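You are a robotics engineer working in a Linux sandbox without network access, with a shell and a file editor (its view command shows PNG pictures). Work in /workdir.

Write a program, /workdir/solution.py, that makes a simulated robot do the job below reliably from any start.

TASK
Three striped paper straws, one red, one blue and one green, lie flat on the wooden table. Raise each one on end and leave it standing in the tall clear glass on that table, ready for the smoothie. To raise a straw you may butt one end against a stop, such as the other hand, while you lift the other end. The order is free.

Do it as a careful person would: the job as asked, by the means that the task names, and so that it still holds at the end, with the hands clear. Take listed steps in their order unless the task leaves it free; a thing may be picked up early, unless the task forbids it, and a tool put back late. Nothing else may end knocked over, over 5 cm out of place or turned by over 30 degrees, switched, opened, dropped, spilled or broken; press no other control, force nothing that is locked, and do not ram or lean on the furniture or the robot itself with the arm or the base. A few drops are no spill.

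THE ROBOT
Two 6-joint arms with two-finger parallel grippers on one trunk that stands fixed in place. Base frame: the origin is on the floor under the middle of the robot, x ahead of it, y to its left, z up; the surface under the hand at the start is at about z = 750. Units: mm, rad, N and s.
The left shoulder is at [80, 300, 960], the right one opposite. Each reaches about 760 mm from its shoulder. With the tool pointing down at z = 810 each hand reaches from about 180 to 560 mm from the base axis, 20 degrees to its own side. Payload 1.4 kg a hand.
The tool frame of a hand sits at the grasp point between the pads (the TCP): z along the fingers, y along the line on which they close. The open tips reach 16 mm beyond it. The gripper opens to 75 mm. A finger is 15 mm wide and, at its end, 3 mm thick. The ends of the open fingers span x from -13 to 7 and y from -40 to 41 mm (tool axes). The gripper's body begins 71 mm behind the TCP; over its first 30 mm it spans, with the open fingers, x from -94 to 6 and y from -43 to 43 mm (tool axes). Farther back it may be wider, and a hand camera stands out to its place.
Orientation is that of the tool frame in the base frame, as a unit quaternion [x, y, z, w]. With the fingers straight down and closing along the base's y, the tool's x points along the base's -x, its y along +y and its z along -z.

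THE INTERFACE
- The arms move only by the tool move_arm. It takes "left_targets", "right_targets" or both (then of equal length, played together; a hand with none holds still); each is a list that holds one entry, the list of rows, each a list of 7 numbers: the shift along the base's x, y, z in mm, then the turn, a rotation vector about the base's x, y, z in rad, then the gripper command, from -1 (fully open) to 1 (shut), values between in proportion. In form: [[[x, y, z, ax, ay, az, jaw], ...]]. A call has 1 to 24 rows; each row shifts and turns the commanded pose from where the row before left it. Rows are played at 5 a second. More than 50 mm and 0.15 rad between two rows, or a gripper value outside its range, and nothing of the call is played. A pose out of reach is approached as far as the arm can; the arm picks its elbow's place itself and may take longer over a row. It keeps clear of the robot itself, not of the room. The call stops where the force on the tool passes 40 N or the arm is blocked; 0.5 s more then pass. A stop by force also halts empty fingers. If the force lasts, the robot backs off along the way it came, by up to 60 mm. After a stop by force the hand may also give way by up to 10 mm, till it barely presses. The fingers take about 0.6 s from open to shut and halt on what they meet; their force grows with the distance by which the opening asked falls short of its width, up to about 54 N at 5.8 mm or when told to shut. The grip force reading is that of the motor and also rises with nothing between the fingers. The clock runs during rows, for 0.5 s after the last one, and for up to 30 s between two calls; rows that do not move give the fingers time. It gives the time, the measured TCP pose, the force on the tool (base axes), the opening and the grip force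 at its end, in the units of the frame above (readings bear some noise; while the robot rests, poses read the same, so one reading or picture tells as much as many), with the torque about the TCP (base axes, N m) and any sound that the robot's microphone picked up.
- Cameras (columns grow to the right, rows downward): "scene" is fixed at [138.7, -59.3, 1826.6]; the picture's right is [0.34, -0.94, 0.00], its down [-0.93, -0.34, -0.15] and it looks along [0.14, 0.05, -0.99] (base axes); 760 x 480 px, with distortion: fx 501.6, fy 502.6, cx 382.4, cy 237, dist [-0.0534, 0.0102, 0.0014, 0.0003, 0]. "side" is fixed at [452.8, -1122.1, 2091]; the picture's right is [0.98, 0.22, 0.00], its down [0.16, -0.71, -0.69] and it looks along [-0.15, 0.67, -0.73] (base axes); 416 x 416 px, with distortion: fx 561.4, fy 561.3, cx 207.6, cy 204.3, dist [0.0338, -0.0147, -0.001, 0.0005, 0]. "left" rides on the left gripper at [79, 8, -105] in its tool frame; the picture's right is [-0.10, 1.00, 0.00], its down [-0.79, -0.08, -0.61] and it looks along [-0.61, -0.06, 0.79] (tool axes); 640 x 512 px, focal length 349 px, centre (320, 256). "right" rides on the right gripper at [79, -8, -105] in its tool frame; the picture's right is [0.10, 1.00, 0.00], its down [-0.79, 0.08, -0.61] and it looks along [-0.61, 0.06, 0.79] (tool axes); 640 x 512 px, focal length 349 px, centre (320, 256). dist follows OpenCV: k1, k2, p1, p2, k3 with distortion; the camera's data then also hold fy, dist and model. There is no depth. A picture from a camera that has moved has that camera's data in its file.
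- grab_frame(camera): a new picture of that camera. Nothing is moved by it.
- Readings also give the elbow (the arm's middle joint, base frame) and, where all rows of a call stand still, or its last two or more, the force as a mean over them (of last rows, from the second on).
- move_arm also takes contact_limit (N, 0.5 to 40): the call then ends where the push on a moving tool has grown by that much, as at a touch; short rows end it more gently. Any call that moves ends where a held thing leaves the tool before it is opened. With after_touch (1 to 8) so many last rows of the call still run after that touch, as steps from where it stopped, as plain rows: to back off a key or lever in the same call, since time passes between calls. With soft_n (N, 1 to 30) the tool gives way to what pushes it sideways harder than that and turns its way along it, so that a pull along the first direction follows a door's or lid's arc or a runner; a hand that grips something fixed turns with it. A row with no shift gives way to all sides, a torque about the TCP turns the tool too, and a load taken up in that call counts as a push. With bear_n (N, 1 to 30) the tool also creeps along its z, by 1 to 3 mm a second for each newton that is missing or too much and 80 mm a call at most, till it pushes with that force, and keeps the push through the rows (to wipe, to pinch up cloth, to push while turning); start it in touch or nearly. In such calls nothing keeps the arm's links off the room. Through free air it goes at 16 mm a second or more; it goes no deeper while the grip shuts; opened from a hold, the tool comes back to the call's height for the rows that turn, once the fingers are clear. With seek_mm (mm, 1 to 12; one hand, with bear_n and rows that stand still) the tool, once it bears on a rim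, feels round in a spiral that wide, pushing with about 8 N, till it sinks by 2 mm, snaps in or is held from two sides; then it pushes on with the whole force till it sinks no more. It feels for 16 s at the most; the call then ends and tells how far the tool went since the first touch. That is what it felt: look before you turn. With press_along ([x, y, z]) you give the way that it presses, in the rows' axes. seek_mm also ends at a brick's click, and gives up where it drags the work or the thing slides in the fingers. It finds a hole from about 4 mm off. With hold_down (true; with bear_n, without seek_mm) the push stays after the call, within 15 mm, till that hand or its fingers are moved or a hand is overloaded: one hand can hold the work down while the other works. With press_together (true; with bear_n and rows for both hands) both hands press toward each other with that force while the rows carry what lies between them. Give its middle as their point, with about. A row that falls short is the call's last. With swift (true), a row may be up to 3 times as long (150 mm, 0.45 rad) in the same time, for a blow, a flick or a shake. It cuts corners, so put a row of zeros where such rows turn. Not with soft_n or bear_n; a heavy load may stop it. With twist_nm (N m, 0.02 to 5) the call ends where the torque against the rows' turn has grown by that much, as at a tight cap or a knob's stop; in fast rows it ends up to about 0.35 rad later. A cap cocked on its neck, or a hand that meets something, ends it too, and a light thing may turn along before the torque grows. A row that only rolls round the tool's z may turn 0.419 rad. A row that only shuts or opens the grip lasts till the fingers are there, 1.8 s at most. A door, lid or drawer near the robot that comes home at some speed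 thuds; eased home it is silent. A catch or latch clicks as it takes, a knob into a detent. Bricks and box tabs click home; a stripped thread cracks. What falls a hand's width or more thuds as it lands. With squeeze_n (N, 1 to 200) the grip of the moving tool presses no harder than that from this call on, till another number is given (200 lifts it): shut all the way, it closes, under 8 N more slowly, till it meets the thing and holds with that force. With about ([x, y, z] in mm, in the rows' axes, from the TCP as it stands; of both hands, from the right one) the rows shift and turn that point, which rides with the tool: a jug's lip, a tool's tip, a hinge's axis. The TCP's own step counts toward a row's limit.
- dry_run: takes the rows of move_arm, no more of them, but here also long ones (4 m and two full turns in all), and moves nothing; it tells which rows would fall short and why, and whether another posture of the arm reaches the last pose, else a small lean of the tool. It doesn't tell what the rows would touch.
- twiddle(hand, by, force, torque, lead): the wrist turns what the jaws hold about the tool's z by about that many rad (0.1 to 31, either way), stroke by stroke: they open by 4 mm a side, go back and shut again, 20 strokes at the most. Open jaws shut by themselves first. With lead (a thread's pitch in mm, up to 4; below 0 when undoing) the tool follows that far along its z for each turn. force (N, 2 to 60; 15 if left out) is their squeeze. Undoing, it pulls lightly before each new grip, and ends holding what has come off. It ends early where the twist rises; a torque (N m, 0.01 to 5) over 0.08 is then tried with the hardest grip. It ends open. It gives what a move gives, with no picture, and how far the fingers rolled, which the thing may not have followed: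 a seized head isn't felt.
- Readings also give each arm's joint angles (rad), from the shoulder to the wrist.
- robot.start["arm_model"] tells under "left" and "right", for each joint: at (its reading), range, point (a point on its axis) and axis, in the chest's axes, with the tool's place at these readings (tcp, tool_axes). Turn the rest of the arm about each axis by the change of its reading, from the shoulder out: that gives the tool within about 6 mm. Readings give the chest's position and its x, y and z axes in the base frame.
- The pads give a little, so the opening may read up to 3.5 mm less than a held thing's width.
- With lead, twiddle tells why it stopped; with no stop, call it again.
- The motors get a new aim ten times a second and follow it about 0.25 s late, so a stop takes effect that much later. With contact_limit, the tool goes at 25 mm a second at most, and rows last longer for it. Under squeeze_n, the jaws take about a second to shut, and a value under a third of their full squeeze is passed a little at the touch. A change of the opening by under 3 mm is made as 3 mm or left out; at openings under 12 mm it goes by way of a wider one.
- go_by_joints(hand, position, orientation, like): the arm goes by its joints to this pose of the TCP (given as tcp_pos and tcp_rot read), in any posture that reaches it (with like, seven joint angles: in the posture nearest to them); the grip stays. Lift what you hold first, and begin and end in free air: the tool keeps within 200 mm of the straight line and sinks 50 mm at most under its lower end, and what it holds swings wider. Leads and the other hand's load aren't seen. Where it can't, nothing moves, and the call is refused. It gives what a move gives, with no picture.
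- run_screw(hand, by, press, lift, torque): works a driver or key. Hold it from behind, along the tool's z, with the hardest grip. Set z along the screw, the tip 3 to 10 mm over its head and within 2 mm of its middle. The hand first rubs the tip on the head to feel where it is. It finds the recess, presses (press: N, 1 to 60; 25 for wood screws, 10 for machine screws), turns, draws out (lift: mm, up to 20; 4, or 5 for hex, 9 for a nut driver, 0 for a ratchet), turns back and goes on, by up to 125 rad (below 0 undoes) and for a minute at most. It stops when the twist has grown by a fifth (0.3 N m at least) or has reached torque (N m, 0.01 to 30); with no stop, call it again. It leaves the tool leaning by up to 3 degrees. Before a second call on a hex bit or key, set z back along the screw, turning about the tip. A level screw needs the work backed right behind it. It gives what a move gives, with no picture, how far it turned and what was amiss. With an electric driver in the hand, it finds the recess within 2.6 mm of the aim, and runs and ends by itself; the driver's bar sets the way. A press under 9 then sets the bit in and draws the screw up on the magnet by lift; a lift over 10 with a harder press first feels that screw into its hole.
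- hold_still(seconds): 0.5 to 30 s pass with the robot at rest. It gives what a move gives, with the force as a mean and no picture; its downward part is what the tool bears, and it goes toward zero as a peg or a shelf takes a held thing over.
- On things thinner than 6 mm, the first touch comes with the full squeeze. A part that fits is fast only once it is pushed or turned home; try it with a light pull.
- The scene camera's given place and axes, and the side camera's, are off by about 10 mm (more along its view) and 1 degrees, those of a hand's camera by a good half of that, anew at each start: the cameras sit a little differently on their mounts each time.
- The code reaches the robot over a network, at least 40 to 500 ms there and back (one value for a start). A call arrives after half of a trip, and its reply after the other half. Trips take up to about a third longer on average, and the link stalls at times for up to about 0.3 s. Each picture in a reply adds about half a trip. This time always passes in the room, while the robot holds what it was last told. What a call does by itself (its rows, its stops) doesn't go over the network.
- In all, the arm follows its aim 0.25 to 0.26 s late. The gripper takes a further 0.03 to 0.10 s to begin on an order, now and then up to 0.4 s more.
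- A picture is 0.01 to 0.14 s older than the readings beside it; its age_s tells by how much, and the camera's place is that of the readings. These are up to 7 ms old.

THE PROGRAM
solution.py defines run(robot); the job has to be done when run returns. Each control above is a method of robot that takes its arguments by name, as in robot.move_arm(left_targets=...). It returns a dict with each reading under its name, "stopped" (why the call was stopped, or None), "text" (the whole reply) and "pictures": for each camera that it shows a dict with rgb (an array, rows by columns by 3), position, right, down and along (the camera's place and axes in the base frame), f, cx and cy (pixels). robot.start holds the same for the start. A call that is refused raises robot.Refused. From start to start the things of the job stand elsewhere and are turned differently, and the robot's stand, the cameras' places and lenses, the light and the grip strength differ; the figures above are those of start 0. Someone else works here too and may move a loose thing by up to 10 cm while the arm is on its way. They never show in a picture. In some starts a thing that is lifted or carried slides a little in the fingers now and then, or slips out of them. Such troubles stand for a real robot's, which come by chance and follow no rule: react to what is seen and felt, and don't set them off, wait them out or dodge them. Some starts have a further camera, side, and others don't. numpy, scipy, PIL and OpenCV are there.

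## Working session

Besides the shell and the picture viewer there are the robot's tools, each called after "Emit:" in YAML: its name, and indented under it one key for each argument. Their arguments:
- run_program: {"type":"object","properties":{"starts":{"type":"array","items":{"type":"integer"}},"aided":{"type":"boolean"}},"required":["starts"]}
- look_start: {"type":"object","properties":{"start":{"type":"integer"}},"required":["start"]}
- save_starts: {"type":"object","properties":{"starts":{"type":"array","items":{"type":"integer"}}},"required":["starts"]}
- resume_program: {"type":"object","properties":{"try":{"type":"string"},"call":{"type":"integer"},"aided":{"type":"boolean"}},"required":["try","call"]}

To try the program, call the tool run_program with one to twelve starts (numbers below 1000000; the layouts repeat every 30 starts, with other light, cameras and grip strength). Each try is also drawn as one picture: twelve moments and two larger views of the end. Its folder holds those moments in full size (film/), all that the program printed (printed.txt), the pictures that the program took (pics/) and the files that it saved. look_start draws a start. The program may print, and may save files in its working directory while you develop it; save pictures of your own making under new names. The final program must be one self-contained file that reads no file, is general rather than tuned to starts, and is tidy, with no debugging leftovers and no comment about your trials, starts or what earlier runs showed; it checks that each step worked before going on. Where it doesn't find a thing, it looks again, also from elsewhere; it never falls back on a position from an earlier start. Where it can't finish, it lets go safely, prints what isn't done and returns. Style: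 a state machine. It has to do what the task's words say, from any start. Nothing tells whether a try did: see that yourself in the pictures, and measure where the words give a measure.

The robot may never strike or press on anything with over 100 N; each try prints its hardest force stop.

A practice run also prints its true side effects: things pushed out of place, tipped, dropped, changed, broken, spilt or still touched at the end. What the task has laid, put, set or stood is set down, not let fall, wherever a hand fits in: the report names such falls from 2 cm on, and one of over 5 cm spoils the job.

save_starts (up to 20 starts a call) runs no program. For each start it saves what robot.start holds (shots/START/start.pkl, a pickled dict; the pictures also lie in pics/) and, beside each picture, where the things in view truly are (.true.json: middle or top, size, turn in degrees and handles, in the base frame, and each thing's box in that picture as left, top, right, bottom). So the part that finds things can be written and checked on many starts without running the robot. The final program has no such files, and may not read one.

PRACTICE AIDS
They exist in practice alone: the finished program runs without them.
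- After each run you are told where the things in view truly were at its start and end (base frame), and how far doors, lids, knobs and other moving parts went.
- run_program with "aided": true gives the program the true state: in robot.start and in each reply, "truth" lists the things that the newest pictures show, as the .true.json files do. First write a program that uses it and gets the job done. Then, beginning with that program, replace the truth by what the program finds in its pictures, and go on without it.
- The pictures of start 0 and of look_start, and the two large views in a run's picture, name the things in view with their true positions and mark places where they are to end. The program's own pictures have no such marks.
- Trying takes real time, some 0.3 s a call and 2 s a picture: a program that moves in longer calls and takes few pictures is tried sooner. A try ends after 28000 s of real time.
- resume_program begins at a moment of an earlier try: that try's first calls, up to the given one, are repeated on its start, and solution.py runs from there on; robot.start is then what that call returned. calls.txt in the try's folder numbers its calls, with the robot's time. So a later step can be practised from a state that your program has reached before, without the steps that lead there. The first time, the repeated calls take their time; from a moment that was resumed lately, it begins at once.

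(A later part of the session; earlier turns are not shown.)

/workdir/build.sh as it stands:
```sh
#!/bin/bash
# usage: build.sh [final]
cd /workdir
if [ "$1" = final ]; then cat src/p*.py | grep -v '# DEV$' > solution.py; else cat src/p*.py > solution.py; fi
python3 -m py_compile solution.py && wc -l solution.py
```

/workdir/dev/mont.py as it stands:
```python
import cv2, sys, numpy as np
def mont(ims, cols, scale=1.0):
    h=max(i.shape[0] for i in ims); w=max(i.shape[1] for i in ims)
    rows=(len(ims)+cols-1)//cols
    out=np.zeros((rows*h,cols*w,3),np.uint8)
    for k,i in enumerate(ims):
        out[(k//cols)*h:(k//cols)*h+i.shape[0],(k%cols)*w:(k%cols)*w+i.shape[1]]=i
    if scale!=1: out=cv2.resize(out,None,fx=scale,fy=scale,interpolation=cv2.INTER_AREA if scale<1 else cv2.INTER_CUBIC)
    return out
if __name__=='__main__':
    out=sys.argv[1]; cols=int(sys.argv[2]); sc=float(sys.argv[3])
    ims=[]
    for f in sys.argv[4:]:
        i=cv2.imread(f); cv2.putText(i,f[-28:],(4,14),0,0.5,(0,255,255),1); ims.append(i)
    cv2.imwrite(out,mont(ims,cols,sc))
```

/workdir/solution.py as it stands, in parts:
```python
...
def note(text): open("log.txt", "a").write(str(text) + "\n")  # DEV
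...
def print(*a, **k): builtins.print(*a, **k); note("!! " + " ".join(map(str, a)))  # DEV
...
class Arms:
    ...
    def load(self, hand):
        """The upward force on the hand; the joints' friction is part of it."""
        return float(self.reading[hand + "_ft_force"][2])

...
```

```bash
cd /workdir && ./build.sh final && grep -c "DEV\|note(\|open(\|TEST\|Faulty" solution.py; awk 'length>120{print FNR": "length}' solution.py; tail -5 solution.py; md5sum solution.py; cp solution.py final_026.py; python3 -c "
import json
print([t for t in json.load(open('shots/25/pics/000_scene.true.json'))['things'] if 'glass' in t['name']])"
```

```text
1695 solution.py
0
            self.lay_down()


def run(robot):
    Job(robot).run()
acd7d313ba6fff77e3101006b360cba0  solution.py
[{'name': 'tall glass', 'centre': [505.0, -59.0, 825.0], 'size': [64.0, 62.0, 150.0], 'yaw': -124.0, 'tilt': 0, 'foot_top_z': [750.0, 900.0], 'box': [340, 160, 381, 223]}]
```

Emit:
run_program:
  starts: [1020,2041,3062,4083,5104,6125,7146,8167,9188,10209,11230,12251]

```text
start 1020: the program ran to its end; ended at 340 s after 195 calls; force stops 0; side effects: none; picture: runs/026_start1020/film.png
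truly, at the start (base frame, mm): paper straw middle [279.0, -253.0, 753.0], turned -16.0 degrees; tall glass middle [415.0, 127.0, 825.0], turned -74.0 degrees; paper straw middle [319.0, 209.0, 753.0], turned 171.0 degrees; paper straw middle [208.0, -60.0, 753.0], turned 86.0 degrees; banana middle [609.0, 300.0, 769.0], turned 90.0 degrees
truly, at the end (base frame, mm): paper straw middle [428.0, 145.0, 862.0], turned 61.0 degrees; tall glass middle [415.0, 127.0, 825.0], turned -74.0 degrees; paper straw middle [419.0, 147.0, 862.0], turned -91.0 degrees; paper straw middle [431.0, 116.0, 862.0], turned -40.0 degrees
All straws stand in the glass.

start 2041: the program ran to its end; ended at 256 s after 152 calls; force stops 0; side effects: none; picture: runs/026_start2041/film.png
truly, at the start (base frame, mm): paper straw middle [448.0, -188.0, 753.0], turned 79.0 degrees; tall glass middle [490.0, -32.0, 825.0], turned -1.0 degrees; paper straw middle [385.0, 236.0, 753.0], turned -149.0 degrees; paper straw middle [332.0, -56.0, 753.0], turned -142.0 degrees; banana middle [717.0, 300.0, 769.0], turned 90.0 degrees
truly, at the end (base frame, mm): paper straw middle [498.0, -13.0, 862.0], turned -116.0 degrees; tall glass middle [490.0, -32.0, 825.0], turned -1.0 degrees; paper straw middle [499.0, -51.0, 862.0], turned 110.0 degrees; paper straw middle [493.0, -52.0, 862.0], turned -75.0 degrees
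All straws stand in the glass.

start 3062: the program ran to its end; ended at 291 s after 211 calls; force stops 0; side effects: none; picture: runs/026_start3062/film.png
truly, at the start (base frame, mm): paper straw middle [552.0, -214.0, 753.0], turned -44.0 degrees; tall glass middle [650.0, 108.0, 825.0], turned 178.0 degrees; paper straw middle [504.0, 92.0, 753.0], turned -54.0 degrees; paper straw middle [471.0, -70.0, 753.0], turned -173.0 degrees; banana middle [812.0, 300.0, 769.0], turned 90.0 degrees
truly, at the end (base frame, mm): paper straw middle [660.0, 124.0, 862.0], turned 63.0 degrees; tall glass middle [650.0, 108.0, 825.0], turned 178.0 degrees; paper straw middle [649.0, 128.0, 862.0], turned 92.0 degrees; paper straw middle [662.0, 93.0, 861.0], turned 136.0 degrees
All straws stand in the glass.

start 4083: the program ran to its end; ended at 349 s after 199 calls; force stops 0; side effects: none; picture: runs/026_start4083/film.png
truly, at the start (base frame, mm): paper straw middle [535.0, -103.0, 753.0], turned 126.0 degrees; tall glass middle [636.0, 55.0, 825.0], turned -153.0 degrees; paper straw middle [585.0, 172.0, 753.0], turned 12.0 degrees; paper straw middle [336.0, 97.0, 753.0], turned 28.0 degrees; banana middle [784.0, 300.0, 769.0], turned 90.0 degrees
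truly, at the end (base frame, mm): paper straw middle [648.0, 72.0, 862.0], turned 69.0 degrees; tall glass middle [636.0, 55.0, 825.0], turned -153.0 degrees; paper straw middle [638.0, 76.0, 862.0], turned 84.0 degrees; paper straw middle [643.0, 36.0, 862.0], turned -71.0 degrees
All straws stand in the glass.

start 5104: the program ran to its end; ended at 294 s after 160 calls; force stops 0; side effects: none; picture: runs/026_start5104/film.png
truly, at the start (base frame, mm): paper straw middle [298.0, -138.0, 753.0], turned 10.0 degrees; tall glass middle [403.0, 203.0, 825.0], turned -90.0 degrees; paper straw middle [272.0, 273.0, 753.0], turned -176.0 degrees; paper straw middle [210.0, 133.0, 753.0], turned 131.0 degrees; banana middle [600.0, 410.0, 769.0], turned 90.0 degrees
truly, at the end (base frame, mm): paper straw middle [415.0, 220.0, 862.0], turned 54.0 degrees; tall glass middle [403.0, 203.0, 825.0], turned -90.0 degrees; paper straw middle [403.0, 182.0, 862.0], turned 88.0 degrees; paper straw middle [413.0, 186.0, 862.0], turned 113.0 degrees
All straws stand in the glass.

start 6125: the program ran to its end; ended at 268 s after 160 calls; force stops 0; side effects: none; picture: runs/026_start6125/film.png
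truly, at the start (base frame, mm): paper straw middle [371.0, -211.0, 753.0], turned -15.0 degrees; tall glass middle [544.0, -12.0, 825.0], turned 163.0 degrees; paper straw middle [414.0, 250.0, 753.0], turned -154.0 degrees; paper straw middle [340.0, -36.0, 753.0], turned 73.0 degrees; banana middle [666.0, 300.0, 769.0], turned 90.0 degrees
truly, at the end (base frame, mm): paper straw middle [554.0, 6.0, 862.0], turned 61.0 degrees; tall glass middle [544.0, -12.0, 825.0], turned 163.0 degrees; paper straw middle [552.0, -32.0, 862.0], turned 106.0 degrees; paper straw middle [545.0, -33.0, 862.0], turned 95.0 degrees
All straws stand in the glass.

start 7146: the program ran to its end; ended at 294 s after 193 calls; force stops 0; side effects: none; picture: runs/026_start7146/film.png
truly, at the start (base frame, mm): paper straw middle [440.0, -251.0, 753.0], turned -27.0 degrees; tall glass middle [525.0, 56.0, 825.0], turned 143.0 degrees; paper straw middle [449.0, 139.0, 753.0], turned -3.0 degrees; paper straw middle [314.0, -90.0, 753.0], turned -121.0 degrees; banana middle [650.0, 207.0, 769.0], turned 90.0 degrees
truly, at the end (base frame, mm): paper straw middle [534.0, 39.0, 861.0], turned -77.0 degrees; tall glass middle [525.0, 56.0, 825.0], turned 143.0 degrees; paper straw middle [508.0, 56.0, 860.0], turned 148.0 degrees; paper straw middle [537.0, 72.0, 862.0], turned -120.0 degrees
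All straws stand in the glass.

start 8167: the program ran to its end; ended at 265 s after 161 calls; force stops 0; side effects: none; picture: runs/026_start8167/film.png
truly, at the start (base frame, mm): paper straw middle [405.0, -196.0, 753.0], turned -64.0 degrees; tall glass middle [543.0, 12.0, 825.0], turned -70.0 degrees; paper straw middle [540.0, 219.0, 753.0], turned 114.0 degrees; paper straw middle [330.0, 46.0, 753.0], turned -65.0 degrees; banana middle [703.0, 300.0, 769.0], turned 90.0 degrees
truly, at the end (base frame, mm): paper straw middle [551.0, 31.0, 862.0], turned -118.0 degrees; tall glass middle [543.0, 12.0, 825.0], turned -70.0 degrees; paper straw middle [542.0, -8.0, 862.0], turned -97.0 degrees; paper straw middle [559.0, 1.0, 862.0], turned -41.0 degrees
All straws stand in the glass.

start 9188: the program ran to its end; ended at 256 s after 152 calls; force stops 0; side effects: none; picture: runs/026_start9188/film.png
truly, at the start (base frame, mm): paper straw middle [398.0, -186.0, 753.0], turned 13.0 degrees; tall glass middle [408.0, -58.0, 825.0], turned 57.0 degrees; paper straw middle [311.0, 124.0, 753.0], turned -113.0 degrees; paper straw middle [228.0, -85.0, 753.0], turned 125.0 degrees; banana middle [600.0, 253.0, 769.0], turned 90.0 degrees
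truly, at the end (base frame, mm): paper straw middle [406.0, -38.0, 862.0], turned 104.0 degrees; tall glass middle [408.0, -58.0, 825.0], turned 57.0 degrees; paper straw middle [416.0, -76.0, 862.0], turned -63.0 degrees; paper straw middle [419.0, -40.0, 862.0], turned -111.0 degrees
All straws stand in the glass.

start 10209: the program ran to its end; ended at 395 s after 210 calls; force stops 0; side effects: none; picture: runs/026_start10209/film.png
truly, at the start (base frame, mm): paper straw middle [673.0, -279.0, 753.0], turned 173.0 degrees; tall glass middle [772.0, -19.0, 825.0], turned 23.0 degrees; paper straw middle [607.0, 146.0, 753.0], turned 88.0 degrees; paper straw middle [453.0, -68.0, 753.0], turned 147.0 degrees
truly, at the end (base frame, mm): paper straw middle [790.0, -14.0, 862.0], turned -2.0 degrees; tall glass middle [772.0, -19.0, 825.0], turned 23.0 degrees; paper straw middle [785.0, -3.0, 862.0], turned 23.0 degrees; paper straw middle [787.0, -30.0, 861.0], turned 149.0 degrees
All straws stand in the glass.

start 11230: the program ran to its end; ended at 355 s after 188 calls; force stops 0; side effects: none; picture: runs/026_start11230/film.png
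truly, at the start (base frame, mm): paper straw middle [389.0, -168.0, 753.0], turned -180.0 degrees; tall glass middle [491.0, -52.0, 825.0], turned -54.0 degrees; paper straw middle [416.0, 202.0, 753.0], turned 62.0 degrees; paper straw middle [289.0, -22.0, 753.0], turned -12.0 degrees; banana middle [600.0, 331.0, 769.0], turned 90.0 degrees
truly, at the end (base frame, mm): paper straw middle [504.0, -36.0, 862.0], turned -148.0 degrees; tall glass middle [491.0, -52.0, 825.0], turned -54.0 degrees; paper straw middle [498.0, -72.0, 862.0], turned 93.0 degrees; paper straw middle [508.0, -63.0, 862.0], turned 164.0 degrees
All straws stand in the glass.

start 12251: the program ran to its end; ended at 285 s after 165 calls; force stops 0; side effects: none; picture: runs/026_start12251/film.png
truly, at the start (base frame, mm): paper straw middle [466.0, -175.0, 753.0], turned -110.0 degrees; tall glass middle [685.0, 41.0, 825.0], turned 164.0 degrees; paper straw middle [547.0, 277.0, 753.0], turned 76.0 degrees; paper straw middle [421.0, 49.0, 753.0], turned 41.0 degrees
truly, at the end (base frame, mm): paper straw middle [695.0, 60.0, 862.0], turned -124.0 degrees; tall glass middle [685.0, 41.0, 825.0], turned 164.0 degrees; paper straw middle [691.0, 22.0, 862.0], turned 132.0 degrees; paper straw middle [698.0, 25.0, 862.0], turned 127.0 degrees
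All straws stand in the glass.
```

Emit:
run_program:
  starts: [30012,60013,90014,120015,150016,180017,210018,240019,270020,300021,330022,360023]

```text
start 30012: the program ran to its end; ended at 282 s after 192 calls; force stops 0; side effects: none; picture: runs/027_start30012/film.png
truly, at the start (base frame, mm): paper straw middle [408.0, -2.0, 753.0], turned -8.0 degrees; tall glass middle [314.0, 136.0, 825.0], turned -165.0 degrees; paper straw middle [404.0, 355.0, 753.0], turned 61.0 degrees; paper straw middle [235.0, 234.0, 753.0], turned -3.0 degrees; banana middle [600.0, 404.0, 769.0], turned 90.0 degrees
truly, at the end (base frame, mm): paper straw middle [313.0, 156.0, 862.0], turned 106.0 degrees; tall glass middle [314.0, 136.0, 825.0], turned -165.0 degrees; paper straw middle [324.0, 154.0, 862.0], turned 86.0 degrees; paper straw middle [320.0, 118.0, 862.0], turned -73.0 degrees
All straws stand in the glass.

start 60013: the program ran to its end; ended at 275 s after 166 calls; force stops 0; side effects: none; picture: runs/027_start60013/film.png
truly, at the start (base frame, mm): paper straw middle [434.0, 18.0, 753.0], turned 105.0 degrees; tall glass middle [366.0, 169.0, 825.0], turned 4.0 degrees; paper straw middle [447.0, 319.0, 753.0], turned 101.0 degrees; paper straw middle [255.0, 175.0, 753.0], turned 121.0 degrees; banana middle [650.0, 366.0, 769.0], turned 90.0 degrees
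truly, at the end (base frame, mm): paper straw middle [372.0, 188.0, 862.0], turned -111.0 degrees; tall glass middle [366.0, 169.0, 825.0], turned 4.0 degrees; paper straw middle [371.0, 150.0, 862.0], turned -75.0 degrees; paper straw middle [384.0, 178.0, 862.0], turned -122.0 degrees
All straws stand in the glass.

start 90014: the program ran to its end; ended at 278 s after 156 calls; force stops 0; side effects: none; picture: runs/027_start90014/film.png
truly, at the start (base frame, mm): paper straw middle [328.0, -112.0, 753.0], turned -41.0 degrees; tall glass middle [361.0, 180.0, 825.0], turned -134.0 degrees; paper straw middle [295.0, 314.0, 753.0], turned -14.0 degrees; paper straw middle [277.0, 118.0, 753.0], turned 103.0 degrees; banana middle [600.0, 391.0, 769.0], turned 90.0 degrees
truly, at the end (base frame, mm): paper straw middle [368.0, 200.0, 862.0], turned 79.0 degrees; tall glass middle [361.0, 180.0, 825.0], turned -134.0 degrees; paper straw middle [358.0, 160.0, 862.0], turned -98.0 degrees; paper straw middle [374.0, 164.0, 862.0], turned 122.0 degrees
All straws stand in the glass.

start 120015: the program ran to its end; ended at 254 s after 158 calls; force stops 0; side effects: none; picture: runs/027_start120015/film.png
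truly, at the start (base frame, mm): paper straw middle [500.0, -54.0, 753.0], turned 136.0 degrees; tall glass middle [518.0, 134.0, 825.0], turned 36.0 degrees; paper straw middle [296.0, 271.0, 753.0], turned 7.0 degrees; paper straw middle [258.0, 53.0, 753.0], turned -130.0 degrees; banana middle [650.0, 403.0, 769.0], turned 90.0 degrees
truly, at the end (base frame, mm): paper straw middle [516.0, 154.0, 862.0], turned 106.0 degrees; tall glass middle [518.0, 134.0, 825.0], turned 36.0 degrees; paper straw middle [532.0, 147.0, 862.0], turned 52.0 degrees; paper straw middle [528.0, 117.0, 862.0], turned 125.0 degrees
All straws stand in the glass.

start 150016: the program ran to its end; ended at 292 s after 158 calls; force stops 0; side effects: none; picture: runs/027_start150016/film.png
truly, at the start (base frame, mm): paper straw middle [303.0, -395.0, 753.0], turned 70.0 degrees; tall glass middle [583.0, -153.0, 825.0], turned 44.0 degrees; paper straw middle [319.0, 18.0, 753.0], turned -28.0 degrees; paper straw middle [277.0, -150.0, 753.0], turned -37.0 degrees; banana middle [650.0, 117.0, 769.0], turned 90.0 degrees
truly, at the end (base frame, mm): paper straw middle [570.0, -148.0, 859.0], turned 9.0 degrees; tall glass middle [583.0, -153.0, 825.0], turned 44.0 degrees; paper straw middle [570.0, -161.0, 860.0], turned -128.0 degrees; paper straw middle [575.0, -160.0, 860.0], turned -140.0 degrees
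All straws stand in the glass.

start 180017: the program ran to its end; ended at 335 s after 209 calls; force stops 0; side effects: none; picture: runs/027_start180017/film.png
truly, at the start (base frame, mm): paper straw middle [592.0, -212.0, 753.0], turned -172.0 degrees; tall glass middle [615.0, 4.0, 825.0], turned 83.0 degrees; paper straw middle [506.0, 232.0, 753.0], turned 136.0 degrees; paper straw middle [438.0, -29.0, 753.0], turned 156.0 degrees; banana middle [767.0, 300.0, 769.0], turned 90.0 degrees
truly, at the end (base frame, mm): paper straw middle [618.0, 24.0, 862.0], turned 85.0 degrees; tall glass middle [615.0, 4.0, 825.0], turned 83.0 degrees; paper straw middle [623.0, -14.0, 862.0], turned 123.0 degrees; paper straw middle [627.0, 21.0, 862.0], turned 68.0 degrees
All straws stand in the glass.

start 210018: the program ran to its end; ended at 326 s after 202 calls; force stops 0; side effects: none; picture: runs/027_start210018/film.png
truly, at the start (base frame, mm): paper straw middle [476.0, -21.0, 753.0], turned -168.0 degrees; tall glass middle [429.0, 72.0, 825.0], turned 53.0 degrees; paper straw middle [368.0, 362.0, 753.0], turned 20.0 degrees; paper straw middle [231.0, 148.0, 753.0], turned 97.0 degrees; banana middle [650.0, 440.0, 769.0], turned 90.0 degrees
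truly, at the end (base frame, mm): paper straw middle [428.0, 93.0, 862.0], turned -86.0 degrees; tall glass middle [429.0, 72.0, 825.0], turned 53.0 degrees; paper straw middle [439.0, 54.0, 862.0], turned -61.0 degrees; paper straw middle [443.0, 86.0, 862.0], turned -136.0 degrees
All straws stand in the glass.

start 240019: the program ran to its end; ended at 265 s after 154 calls; force stops 0; side effects: none; picture: runs/027_start240019/film.png
truly, at the start (base frame, mm): paper straw middle [279.0, -91.0, 753.0], turned 70.0 degrees; tall glass middle [447.0, -13.0, 825.0], turned 23.0 degrees; paper straw middle [378.0, 239.0, 753.0], turned -154.0 degrees; paper straw middle [202.0, 132.0, 753.0], turned -103.0 degrees; banana middle [560.0, 350.0, 769.0], turned 90.0 degrees
truly, at the end (base frame, mm): paper straw middle [456.0, 6.0, 862.0], turned 71.0 degrees; tall glass middle [447.0, -13.0, 825.0], turned 23.0 degrees; paper straw middle [460.0, -31.0, 862.0], turned 128.0 degrees; paper straw middle [440.0, 0.0, 860.0], turned -70.0 degrees
All straws stand in the glass.

start 270020: the program ran to its end; ended at 251 s after 155 calls; force stops 0; side effects: none; picture: runs/027_start270020/film.png
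truly, at the start (base frame, mm): paper straw middle [434.0, -248.0, 753.0], turned 0.0 degrees; tall glass middle [491.0, -140.0, 825.0], turned -30.0 degrees; paper straw middle [361.0, 123.0, 753.0], turned 47.0 degrees; paper straw middle [270.0, -150.0, 753.0], turned -137.0 degrees; banana middle [600.0, 193.0, 769.0], turned 90.0 degrees
truly, at the end (base frame, mm): paper straw middle [490.0, -119.0, 862.0], turned 92.0 degrees; tall glass middle [491.0, -140.0, 825.0], turned -30.0 degrees; paper straw middle [500.0, -158.0, 862.0], turned 120.0 degrees; paper straw middle [504.0, -124.0, 862.0], turned -131.0 degrees
All straws stand in the glass.

start 300021: the program ran to its end; ended at 251 s after 153 calls; force stops 0; side effects: none; picture: runs/027_start300021/film.png
truly, at the start (base frame, mm): paper straw middle [495.0, -88.0, 753.0], turned -49.0 degrees; tall glass middle [448.0, 208.0, 825.0], turned -13.0 degrees; paper straw middle [345.0, 349.0, 753.0], turned -82.0 degrees; paper straw middle [329.0, 80.0, 753.0], turned -45.0 degrees; banana middle [700.0, 448.0, 769.0], turned 90.0 degrees
truly, at the end (base frame, mm): paper straw middle [457.0, 226.0, 862.0], turned -116.0 degrees; tall glass middle [448.0, 208.0, 825.0], turned -13.0 degrees; paper straw middle [455.0, 190.0, 862.0], turned 107.0 degrees; paper straw middle [445.0, 187.0, 862.0], turned -93.0 degrees
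All straws stand in the glass.

start 330022: the program ran to its end; ended at 256 s after 165 calls; force stops 0; side effects: none; picture: runs/027_start330022/film.png
truly, at the start (base frame, mm): paper straw middle [424.0, -143.0, 753.0], turned -160.0 degrees; tall glass middle [510.0, -17.0, 825.0], turned 51.0 degrees; paper straw middle [311.0, 163.0, 753.0], turned -84.0 degrees; paper straw middle [225.0, -5.0, 753.0], turned -79.0 degrees; banana middle [650.0, 255.0, 769.0], turned 90.0 degrees
truly, at the end (base frame, mm): paper straw middle [519.0, -31.0, 862.0], turned -48.0 degrees; tall glass middle [510.0, -17.0, 825.0], turned 51.0 degrees; paper straw middle [516.0, -39.0, 862.0], turned 84.0 degrees; paper straw middle [524.0, -4.0, 862.0], turned 45.0 degrees
All straws stand in the glass.

start 360023: the program ran to its end; ended at 307 s after 194 calls; force stops 0; side effects: none; picture: runs/027_start360023/film.png
truly, at the start (base frame, mm): paper straw middle [529.0, -209.0, 753.0], turned 150.0 degrees; tall glass middle [542.0, -64.0, 825.0], turned -62.0 degrees; paper straw middle [526.0, 252.0, 753.0], turned -141.0 degrees; paper straw middle [368.0, 8.0, 753.0], turned -49.0 degrees; banana middle [702.0, 300.0, 769.0], turned 90.0 degrees
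truly, at the end (base frame, mm): paper straw middle [526.0, -65.0, 860.0], turned 36.0 degrees; tall glass middle [542.0, -64.0, 825.0], turned -62.0 degrees; paper straw middle [546.0, -84.0, 862.0], turned 107.0 degrees; paper straw middle [555.0, -48.0, 862.0], turned -132.0 degrees
All straws stand in the glass.
```

View /workdir/runs/026_start10209/film.png

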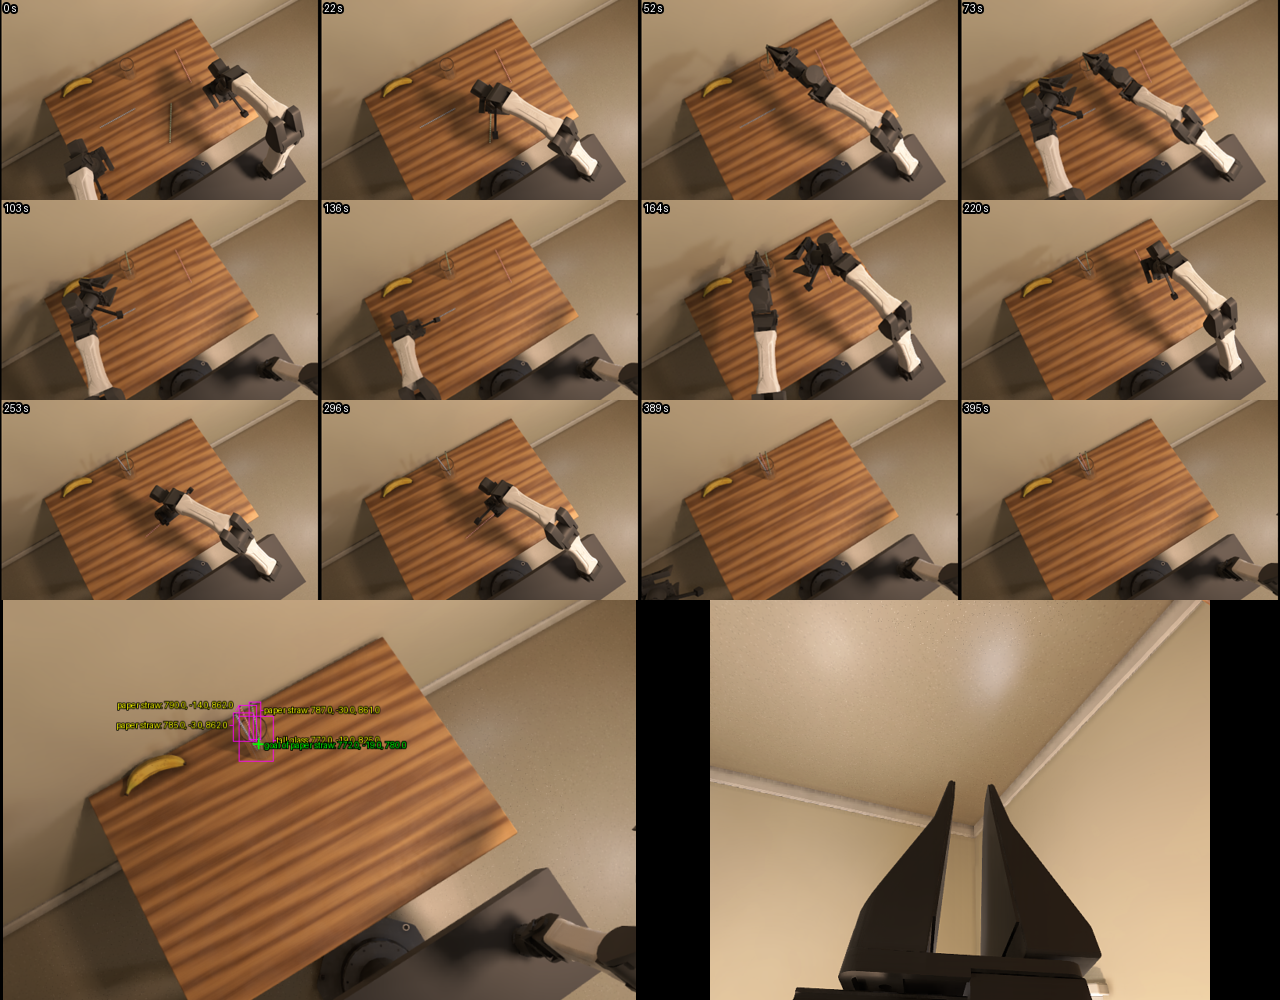

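```bash
cd /workdir/runs/027_start150016/pics; python3 ../../../dev/mont.py ../../../v/a.png 3 0.7 $(ls *.png | grep -v scene | tail -9); ls *.png | grep -v scene | tail -40 | tr '\n' ' '
```

```text
000_left.png 000_right.png 000_side.png 007_right.png 010_right.png 015_right.png 025_right.png 031_right.png 035_left.png 036_left.png 040_left.png 043_left.png 045_left.png 064_left.png 072_right.png 075_right.png 080_right.png 089_right.png 094_right.png 098_left.png 099_left.png 102_left.png 104_left.png 107_left.png 126_left.png 132_right.png 135_right.png 138_right.png 146_right.png 150_right.png 154_left.png 155_left.png 158_left.png 160_left.png 163_left.png 175_left.png 182_right.png 183_right.png 
```

View /workdir/v/a.png

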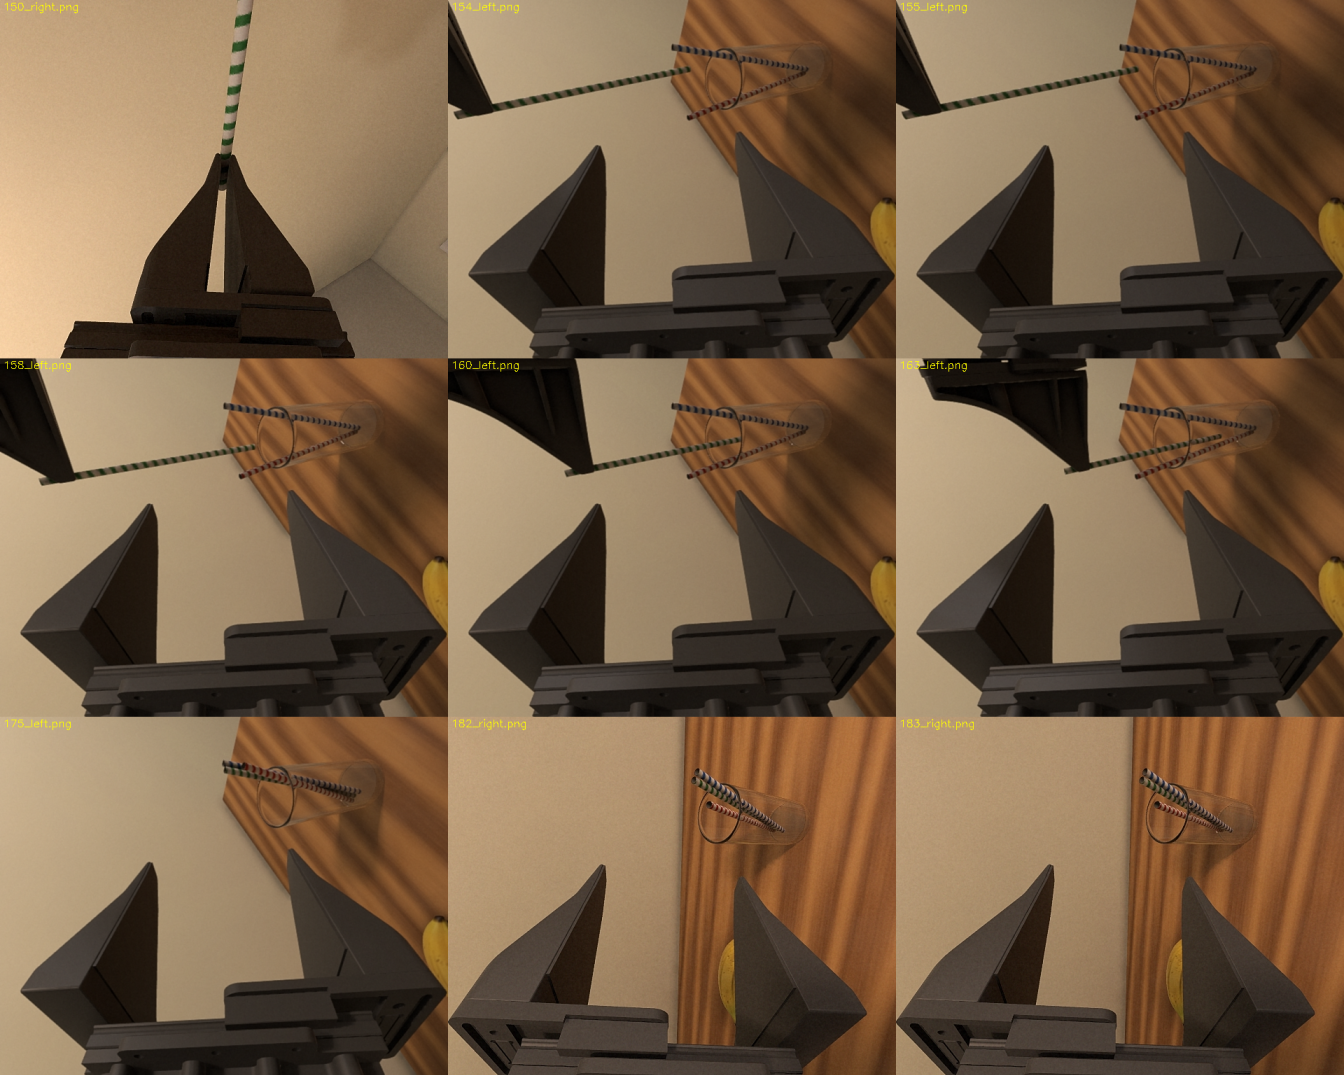

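Emit:
run_program:
  starts: [420024,480025,540026,600027,660028,720029,777009,813019,864012,901204,955506,999990]

```text
start 420024: the program ran to its end; ended at 241 s after 155 calls; force stops 0; side effects: none; picture: runs/028_start420024/film.png
truly, at the start (base frame, mm): paper straw middle [272.0, -148.0, 753.0], turned -126.0 degrees; tall glass middle [478.0, 35.0, 825.0], turned -110.0 degrees; paper straw middle [327.0, 156.0, 753.0], turned -101.0 degrees; paper straw middle [242.0, 51.0, 753.0], turned -64.0 degrees; banana middle [600.0, 383.0, 769.0], turned 90.0 degrees
truly, at the end (base frame, mm): paper straw middle [496.0, 26.0, 862.0], turned 154.0 degrees; tall glass middle [478.0, 35.0, 825.0], turned -110.0 degrees; paper straw middle [484.0, 15.0, 862.0], turned -85.0 degrees; paper straw middle [464.0, 44.0, 861.0], turned 162.0 degrees
All straws stand in the glass.

start 480025: the program ran to its end; ended at 422 s after 257 calls; force stops 0; side effects: none; picture: runs/028_start480025/film.png
truly, at the start (base frame, mm): paper straw middle [495.0, -228.0, 753.0], turned -108.0 degrees; tall glass middle [505.0, -59.0, 825.0], turned -124.0 degrees; paper straw middle [533.0, 226.0, 753.0], turned 12.0 degrees; paper straw middle [471.0, 59.0, 753.0], turned -178.0 degrees; banana middle [717.0, 300.0, 769.0], turned 90.0 degrees
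truly, at the end (base frame, mm): paper straw middle [492.0, -50.0, 860.0], turned 180.0 degrees; tall glass middle [505.0, -59.0, 825.0], turned -124.0 degrees; paper straw middle [510.0, -79.0, 862.0], turned -81.0 degrees; paper straw middle [488.0, -58.0, 860.0], turned -161.0 degrees
align: the held straw is not in view
All straws stand in the glass.

start 540026: the program ran to its end; ended at 262 s after 161 calls; force stops 0; side effects: none; picture: runs/028_start540026/film.png
truly, at the start (base frame, mm): paper straw middle [388.0, -157.0, 753.0], turned 54.0 degrees; tall glass middle [581.0, 40.0, 825.0], turned -142.0 degrees; paper straw middle [309.0, 296.0, 753.0], turned -13.0 degrees; paper straw middle [239.0, 55.0, 753.0], turned -118.0 degrees; banana middle [650.0, 283.0, 769.0], turned 90.0 degrees
truly, at the end (base frame, mm): paper straw middle [579.0, 61.0, 862.0], turned 100.0 degrees; tall glass middle [581.0, 40.0, 825.0], turned -142.0 degrees; paper straw middle [594.0, 54.0, 862.0], turned 59.0 degrees; paper straw middle [587.0, 21.0, 862.0], turned 104.0 degrees
All straws stand in the glass.

start 600027: the program ran to its end; ended at 267 s after 160 calls; force stops 0; side effects: none; picture: runs/028_start600027/film.png
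truly, at the start (base frame, mm): paper straw middle [273.0, -140.0, 753.0], turned -148.0 degrees; tall glass middle [462.0, 6.0, 825.0], turned -68.0 degrees; paper straw middle [313.0, 157.0, 753.0], turned 70.0 degrees; paper straw middle [209.0, 91.0, 753.0], turned -93.0 degrees; banana middle [604.0, 300.0, 769.0], turned 90.0 degrees
truly, at the end (base frame, mm): paper straw middle [476.0, 19.0, 862.0], turned -130.0 degrees; tall glass middle [462.0, 6.0, 825.0], turned -68.0 degrees; paper straw middle [471.0, -14.0, 862.0], turned 90.0 degrees; paper straw middle [463.0, -14.0, 862.0], turned 81.0 degrees
All straws stand in the glass.

start 660028: the program ran to its end; ended at 359 s after 191 calls; force stops 0; side effects: none; picture: runs/028_start660028/film.png
truly, at the start (base frame, mm): paper straw middle [340.0, -247.0, 753.0], turned -84.0 degrees; tall glass middle [434.0, -79.0, 825.0], turned 80.0 degrees; paper straw middle [409.0, 162.0, 753.0], turned 179.0 degrees; paper straw middle [252.0, -83.0, 753.0], turned 178.0 degrees; banana middle [600.0, 163.0, 769.0], turned 90.0 degrees
truly, at the end (base frame, mm): paper straw middle [444.0, -62.0, 862.0], turned 61.0 degrees; tall glass middle [434.0, -79.0, 825.0], turned 80.0 degrees; paper straw middle [444.0, -96.0, 862.0], turned 100.0 degrees; paper straw middle [433.0, -100.0, 862.0], turned 71.0 degrees
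All straws stand in the glass.

start 720029: the program ran to its end; ended at 278 s after 189 calls; force stops 0; side effects: none; picture: runs/028_start720029/film.png
truly, at the start (base frame, mm): paper straw middle [449.0, -193.0, 753.0], turned 57.0 degrees; tall glass middle [470.0, -33.0, 825.0], turned 94.0 degrees; paper straw middle [406.0, 193.0, 753.0], turned 92.0 degrees; paper straw middle [306.0, 20.0, 753.0], turned 124.0 degrees; banana middle [632.0, 250.0, 769.0], turned 90.0 degrees
truly, at the end (base frame, mm): paper straw middle [471.0, -13.0, 862.0], turned 85.0 degrees; tall glass middle [470.0, -33.0, 825.0], turned 94.0 degrees; paper straw middle [480.0, -51.0, 862.0], turned -69.0 degrees; paper straw middle [480.0, -17.0, 862.0], turned -111.0 degrees
All straws stand in the glass.

start 777009: the program ran to its end; ended at 378 s after 203 calls; force stops 0; side effects: none; picture: runs/028_start777009/film.png
truly, at the start (base frame, mm): paper straw middle [673.0, -279.0, 753.0], turned 173.0 degrees; tall glass middle [772.0, -19.0, 825.0], turned 23.0 degrees; paper straw middle [607.0, 146.0, 753.0], turned 88.0 degrees; paper straw middle [453.0, -68.0, 753.0], turned 147.0 degrees
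truly, at the end (base frame, mm): paper straw middle [790.0, -24.0, 862.0], turned -15.0 degrees; tall glass middle [772.0, -19.0, 825.0], turned 23.0 degrees; paper straw middle [769.0, 0.0, 862.0], turned 95.0 degrees; paper straw middle [767.0, -39.0, 862.0], turned -106.0 degrees
All straws stand in the glass.

start 813019: the program ran to its end; ended at 242 s after 158 calls; force stops 0; side effects: none; picture: runs/028_start813019/film.png
truly, at the start (base frame, mm): paper straw middle [279.0, -91.0, 753.0], turned 70.0 degrees; tall glass middle [447.0, -13.0, 825.0], turned 23.0 degrees; paper straw middle [378.0, 239.0, 753.0], turned -154.0 degrees; paper straw middle [202.0, 132.0, 753.0], turned -103.0 degrees; banana middle [560.0, 350.0, 769.0], turned 90.0 degrees
truly, at the end (base frame, mm): paper straw middle [457.0, 5.0, 862.0], turned 75.0 degrees; tall glass middle [447.0, -13.0, 825.0], turned 23.0 degrees; paper straw middle [458.0, -31.0, 862.0], turned 114.0 degrees; paper straw middle [444.0, -33.0, 862.0], turned 82.0 degrees
All straws stand in the glass.

start 864012: the program ran to its end; ended at 434 s after 258 calls; force stops 0; side effects: none; picture: runs/028_start864012/film.png
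truly, at the start (base frame, mm): paper straw middle [408.0, -2.0, 753.0], turned -8.0 degrees; tall glass middle [314.0, 136.0, 825.0], turned -165.0 degrees; paper straw middle [404.0, 355.0, 753.0], turned 61.0 degrees; paper straw middle [235.0, 234.0, 753.0], turned -3.0 degrees; banana middle [600.0, 404.0, 769.0], turned 90.0 degrees
truly, at the end (base frame, mm): paper straw middle [317.0, 155.0, 862.0], turned -100.0 degrees; tall glass middle [314.0, 136.0, 825.0], turned -165.0 degrees; paper straw middle [322.0, 118.0, 862.0], turned -74.0 degrees; paper straw middle [315.0, 116.0, 862.0], turned -83.0 degrees
approach: the straw is not where it was seen
All straws stand in the glass.

start 901204: the program ran to its end; ended at 246 s after 153 calls; force stops 0; side effects: none; picture: runs/028_start901204/film.png
truly, at the start (base frame, mm): paper straw middle [298.0, -138.0, 753.0], turned 10.0 degrees; tall glass middle [403.0, 203.0, 825.0], turned -90.0 degrees; paper straw middle [272.0, 273.0, 753.0], turned -176.0 degrees; paper straw middle [210.0, 133.0, 753.0], turned 131.0 degrees; banana middle [600.0, 410.0, 769.0], turned 90.0 degrees
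truly, at the end (base frame, mm): paper straw middle [416.0, 220.0, 862.0], turned 39.0 degrees; tall glass middle [403.0, 203.0, 825.0], turned -90.0 degrees; paper straw middle [414.0, 186.0, 862.0], turned 128.0 degrees; paper straw middle [403.0, 181.0, 862.0], turned 72.0 degrees
All straws stand in the glass.

start 955506: the program ran to its end; ended at 308 s after 210 calls; force stops 0; side effects: none; picture: runs/028_start955506/film.png
truly, at the start (base frame, mm): paper straw middle [440.0, -251.0, 753.0], turned -27.0 degrees; tall glass middle [525.0, 56.0, 825.0], turned 143.0 degrees; paper straw middle [449.0, 139.0, 753.0], turned -3.0 degrees; paper straw middle [314.0, -90.0, 753.0], turned -121.0 degrees; banana middle [650.0, 207.0, 769.0], turned 90.0 degrees
truly, at the end (base frame, mm): paper straw middle [540.0, 42.0, 862.0], turned -38.0 degrees; tall glass middle [525.0, 56.0, 825.0], turned 143.0 degrees; paper straw middle [509.0, 53.0, 861.0], turned 32.0 degrees; paper straw middle [538.0, 73.0, 862.0], turned -113.0 degrees
All straws stand in the glass.

start 999990: the program ran to its end; ended at 317 s after 194 calls; force stops 0; side effects: none; picture: runs/028_start999990/film.png
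truly, at the start (base frame, mm): paper straw middle [279.0, -253.0, 753.0], turned -16.0 degrees; tall glass middle [415.0, 127.0, 825.0], turned -74.0 degrees; paper straw middle [319.0, 209.0, 753.0], turned 171.0 degrees; paper straw middle [208.0, -60.0, 753.0], turned 86.0 degrees; banana middle [609.0, 300.0, 769.0], turned 90.0 degrees
truly, at the end (base frame, mm): paper straw middle [425.0, 147.0, 862.0], turned 71.0 degrees; tall glass middle [415.0, 127.0, 825.0], turned -74.0 degrees; paper straw middle [418.0, 147.0, 862.0], turned 91.0 degrees; paper straw middle [430.0, 114.0, 862.0], turned -49.0 degrees
All straws stand in the glass.
```

```bash
cd /workdir; for s in 480025 864012; do ls runs/028_start$s/pics | grep png | tr '\n' ' '; echo; echo; done; cd runs/028_start480025/pics; python3 ../../../dev/mont.py ../../../v/a.png 6 0.4 $(ls *.png | grep -v "scene\|side\|^000"); cd ../../028_start864012/pics; python3 ../../../dev/mont.py ../../../v/b.png 6 0.4 $(ls *.png | grep -v "scene\|side\|^000")
```

```text
000_left.png 000_right.png 000_scene.png 000_side.png 004_scene.png 007_right.png 008_scene.png 010_right.png 011_scene.png 014_right.png 026_right.png 027_scene.png 031_right.png 036_left.png 037_left.png 040_left.png 043_left.png 045_left.png 064_left.png 068_scene.png 072_left.png 073_scene.png 075_left.png 076_scene.png 080_left.png 087_left.png 089_scene.png 091_scene.png 109_scene.png 113_left.png 114_scene.png 116_left.png 117_scene.png 119_left.png 127_left.png 128_scene.png 131_left.png 134_right.png 135_right.png 137_right.png 142_scene.png 146_scene.png 150_left.png 153_right.png 154_right.png 156_right.png 158_right.png 160_right.png 177_right.png 180_scene.png 183_left.png 184_scene.png 187_left.png 188_scene.png 192_left.png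 199_left.png 200_scene.png 204_scene.png 220_scene.png 223_right.png 224_scene.png 226_right.png 227_scene.png 230_right.png 240_right.png 241_scene.png 244_right.png 247_left.png 248_left.png 252_left.png 255_left.png 259_left.png 277_left.png 280_scene.png 283_right.png 284_right.png 

000_left.png 000_right.png 000_scene.png 000_side.png 004_scene.png 007_left.png 008_scene.png 010_left.png 011_scene.png 013_left.png 020_left.png 021_scene.png 026_left.png 030_right.png 031_right.png 035_right.png 037_right.png 039_right.png 056_right.png 060_scene.png 063_left.png 065_scene.png 069_right.png 070_scene.png 072_right.png 073_scene.png 076_right.png 089_right.png 090_scene.png 092_scene.png 111_scene.png 115_right.png 116_scene.png 118_right.png 119_scene.png 121_right.png 133_right.png 134_scene.png 138_right.png 141_left.png 142_left.png 145_left.png 148_left.png 150_left.png 168_left.png 171_scene.png 174_right.png 175_right.png 182_left.png 183_left.png 189_right.png 190_right.png 195_left.png 196_left.png 199_left.png 201_left.png 203_left.png 207_left.png 209_left.png 211_left.png 216_right.png 218_right.png 220_right.png 223_right.png 225_right.png 227_right.png 232_left.png 233_scene.png 236_left.png 237_scene.png 240_left.png 250_left.png 251_scene.png 255_left.png 258_right.png 259_right.png 264_right.png 267_right.png 272_right.png 287_right.png 290_scene.png 
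```

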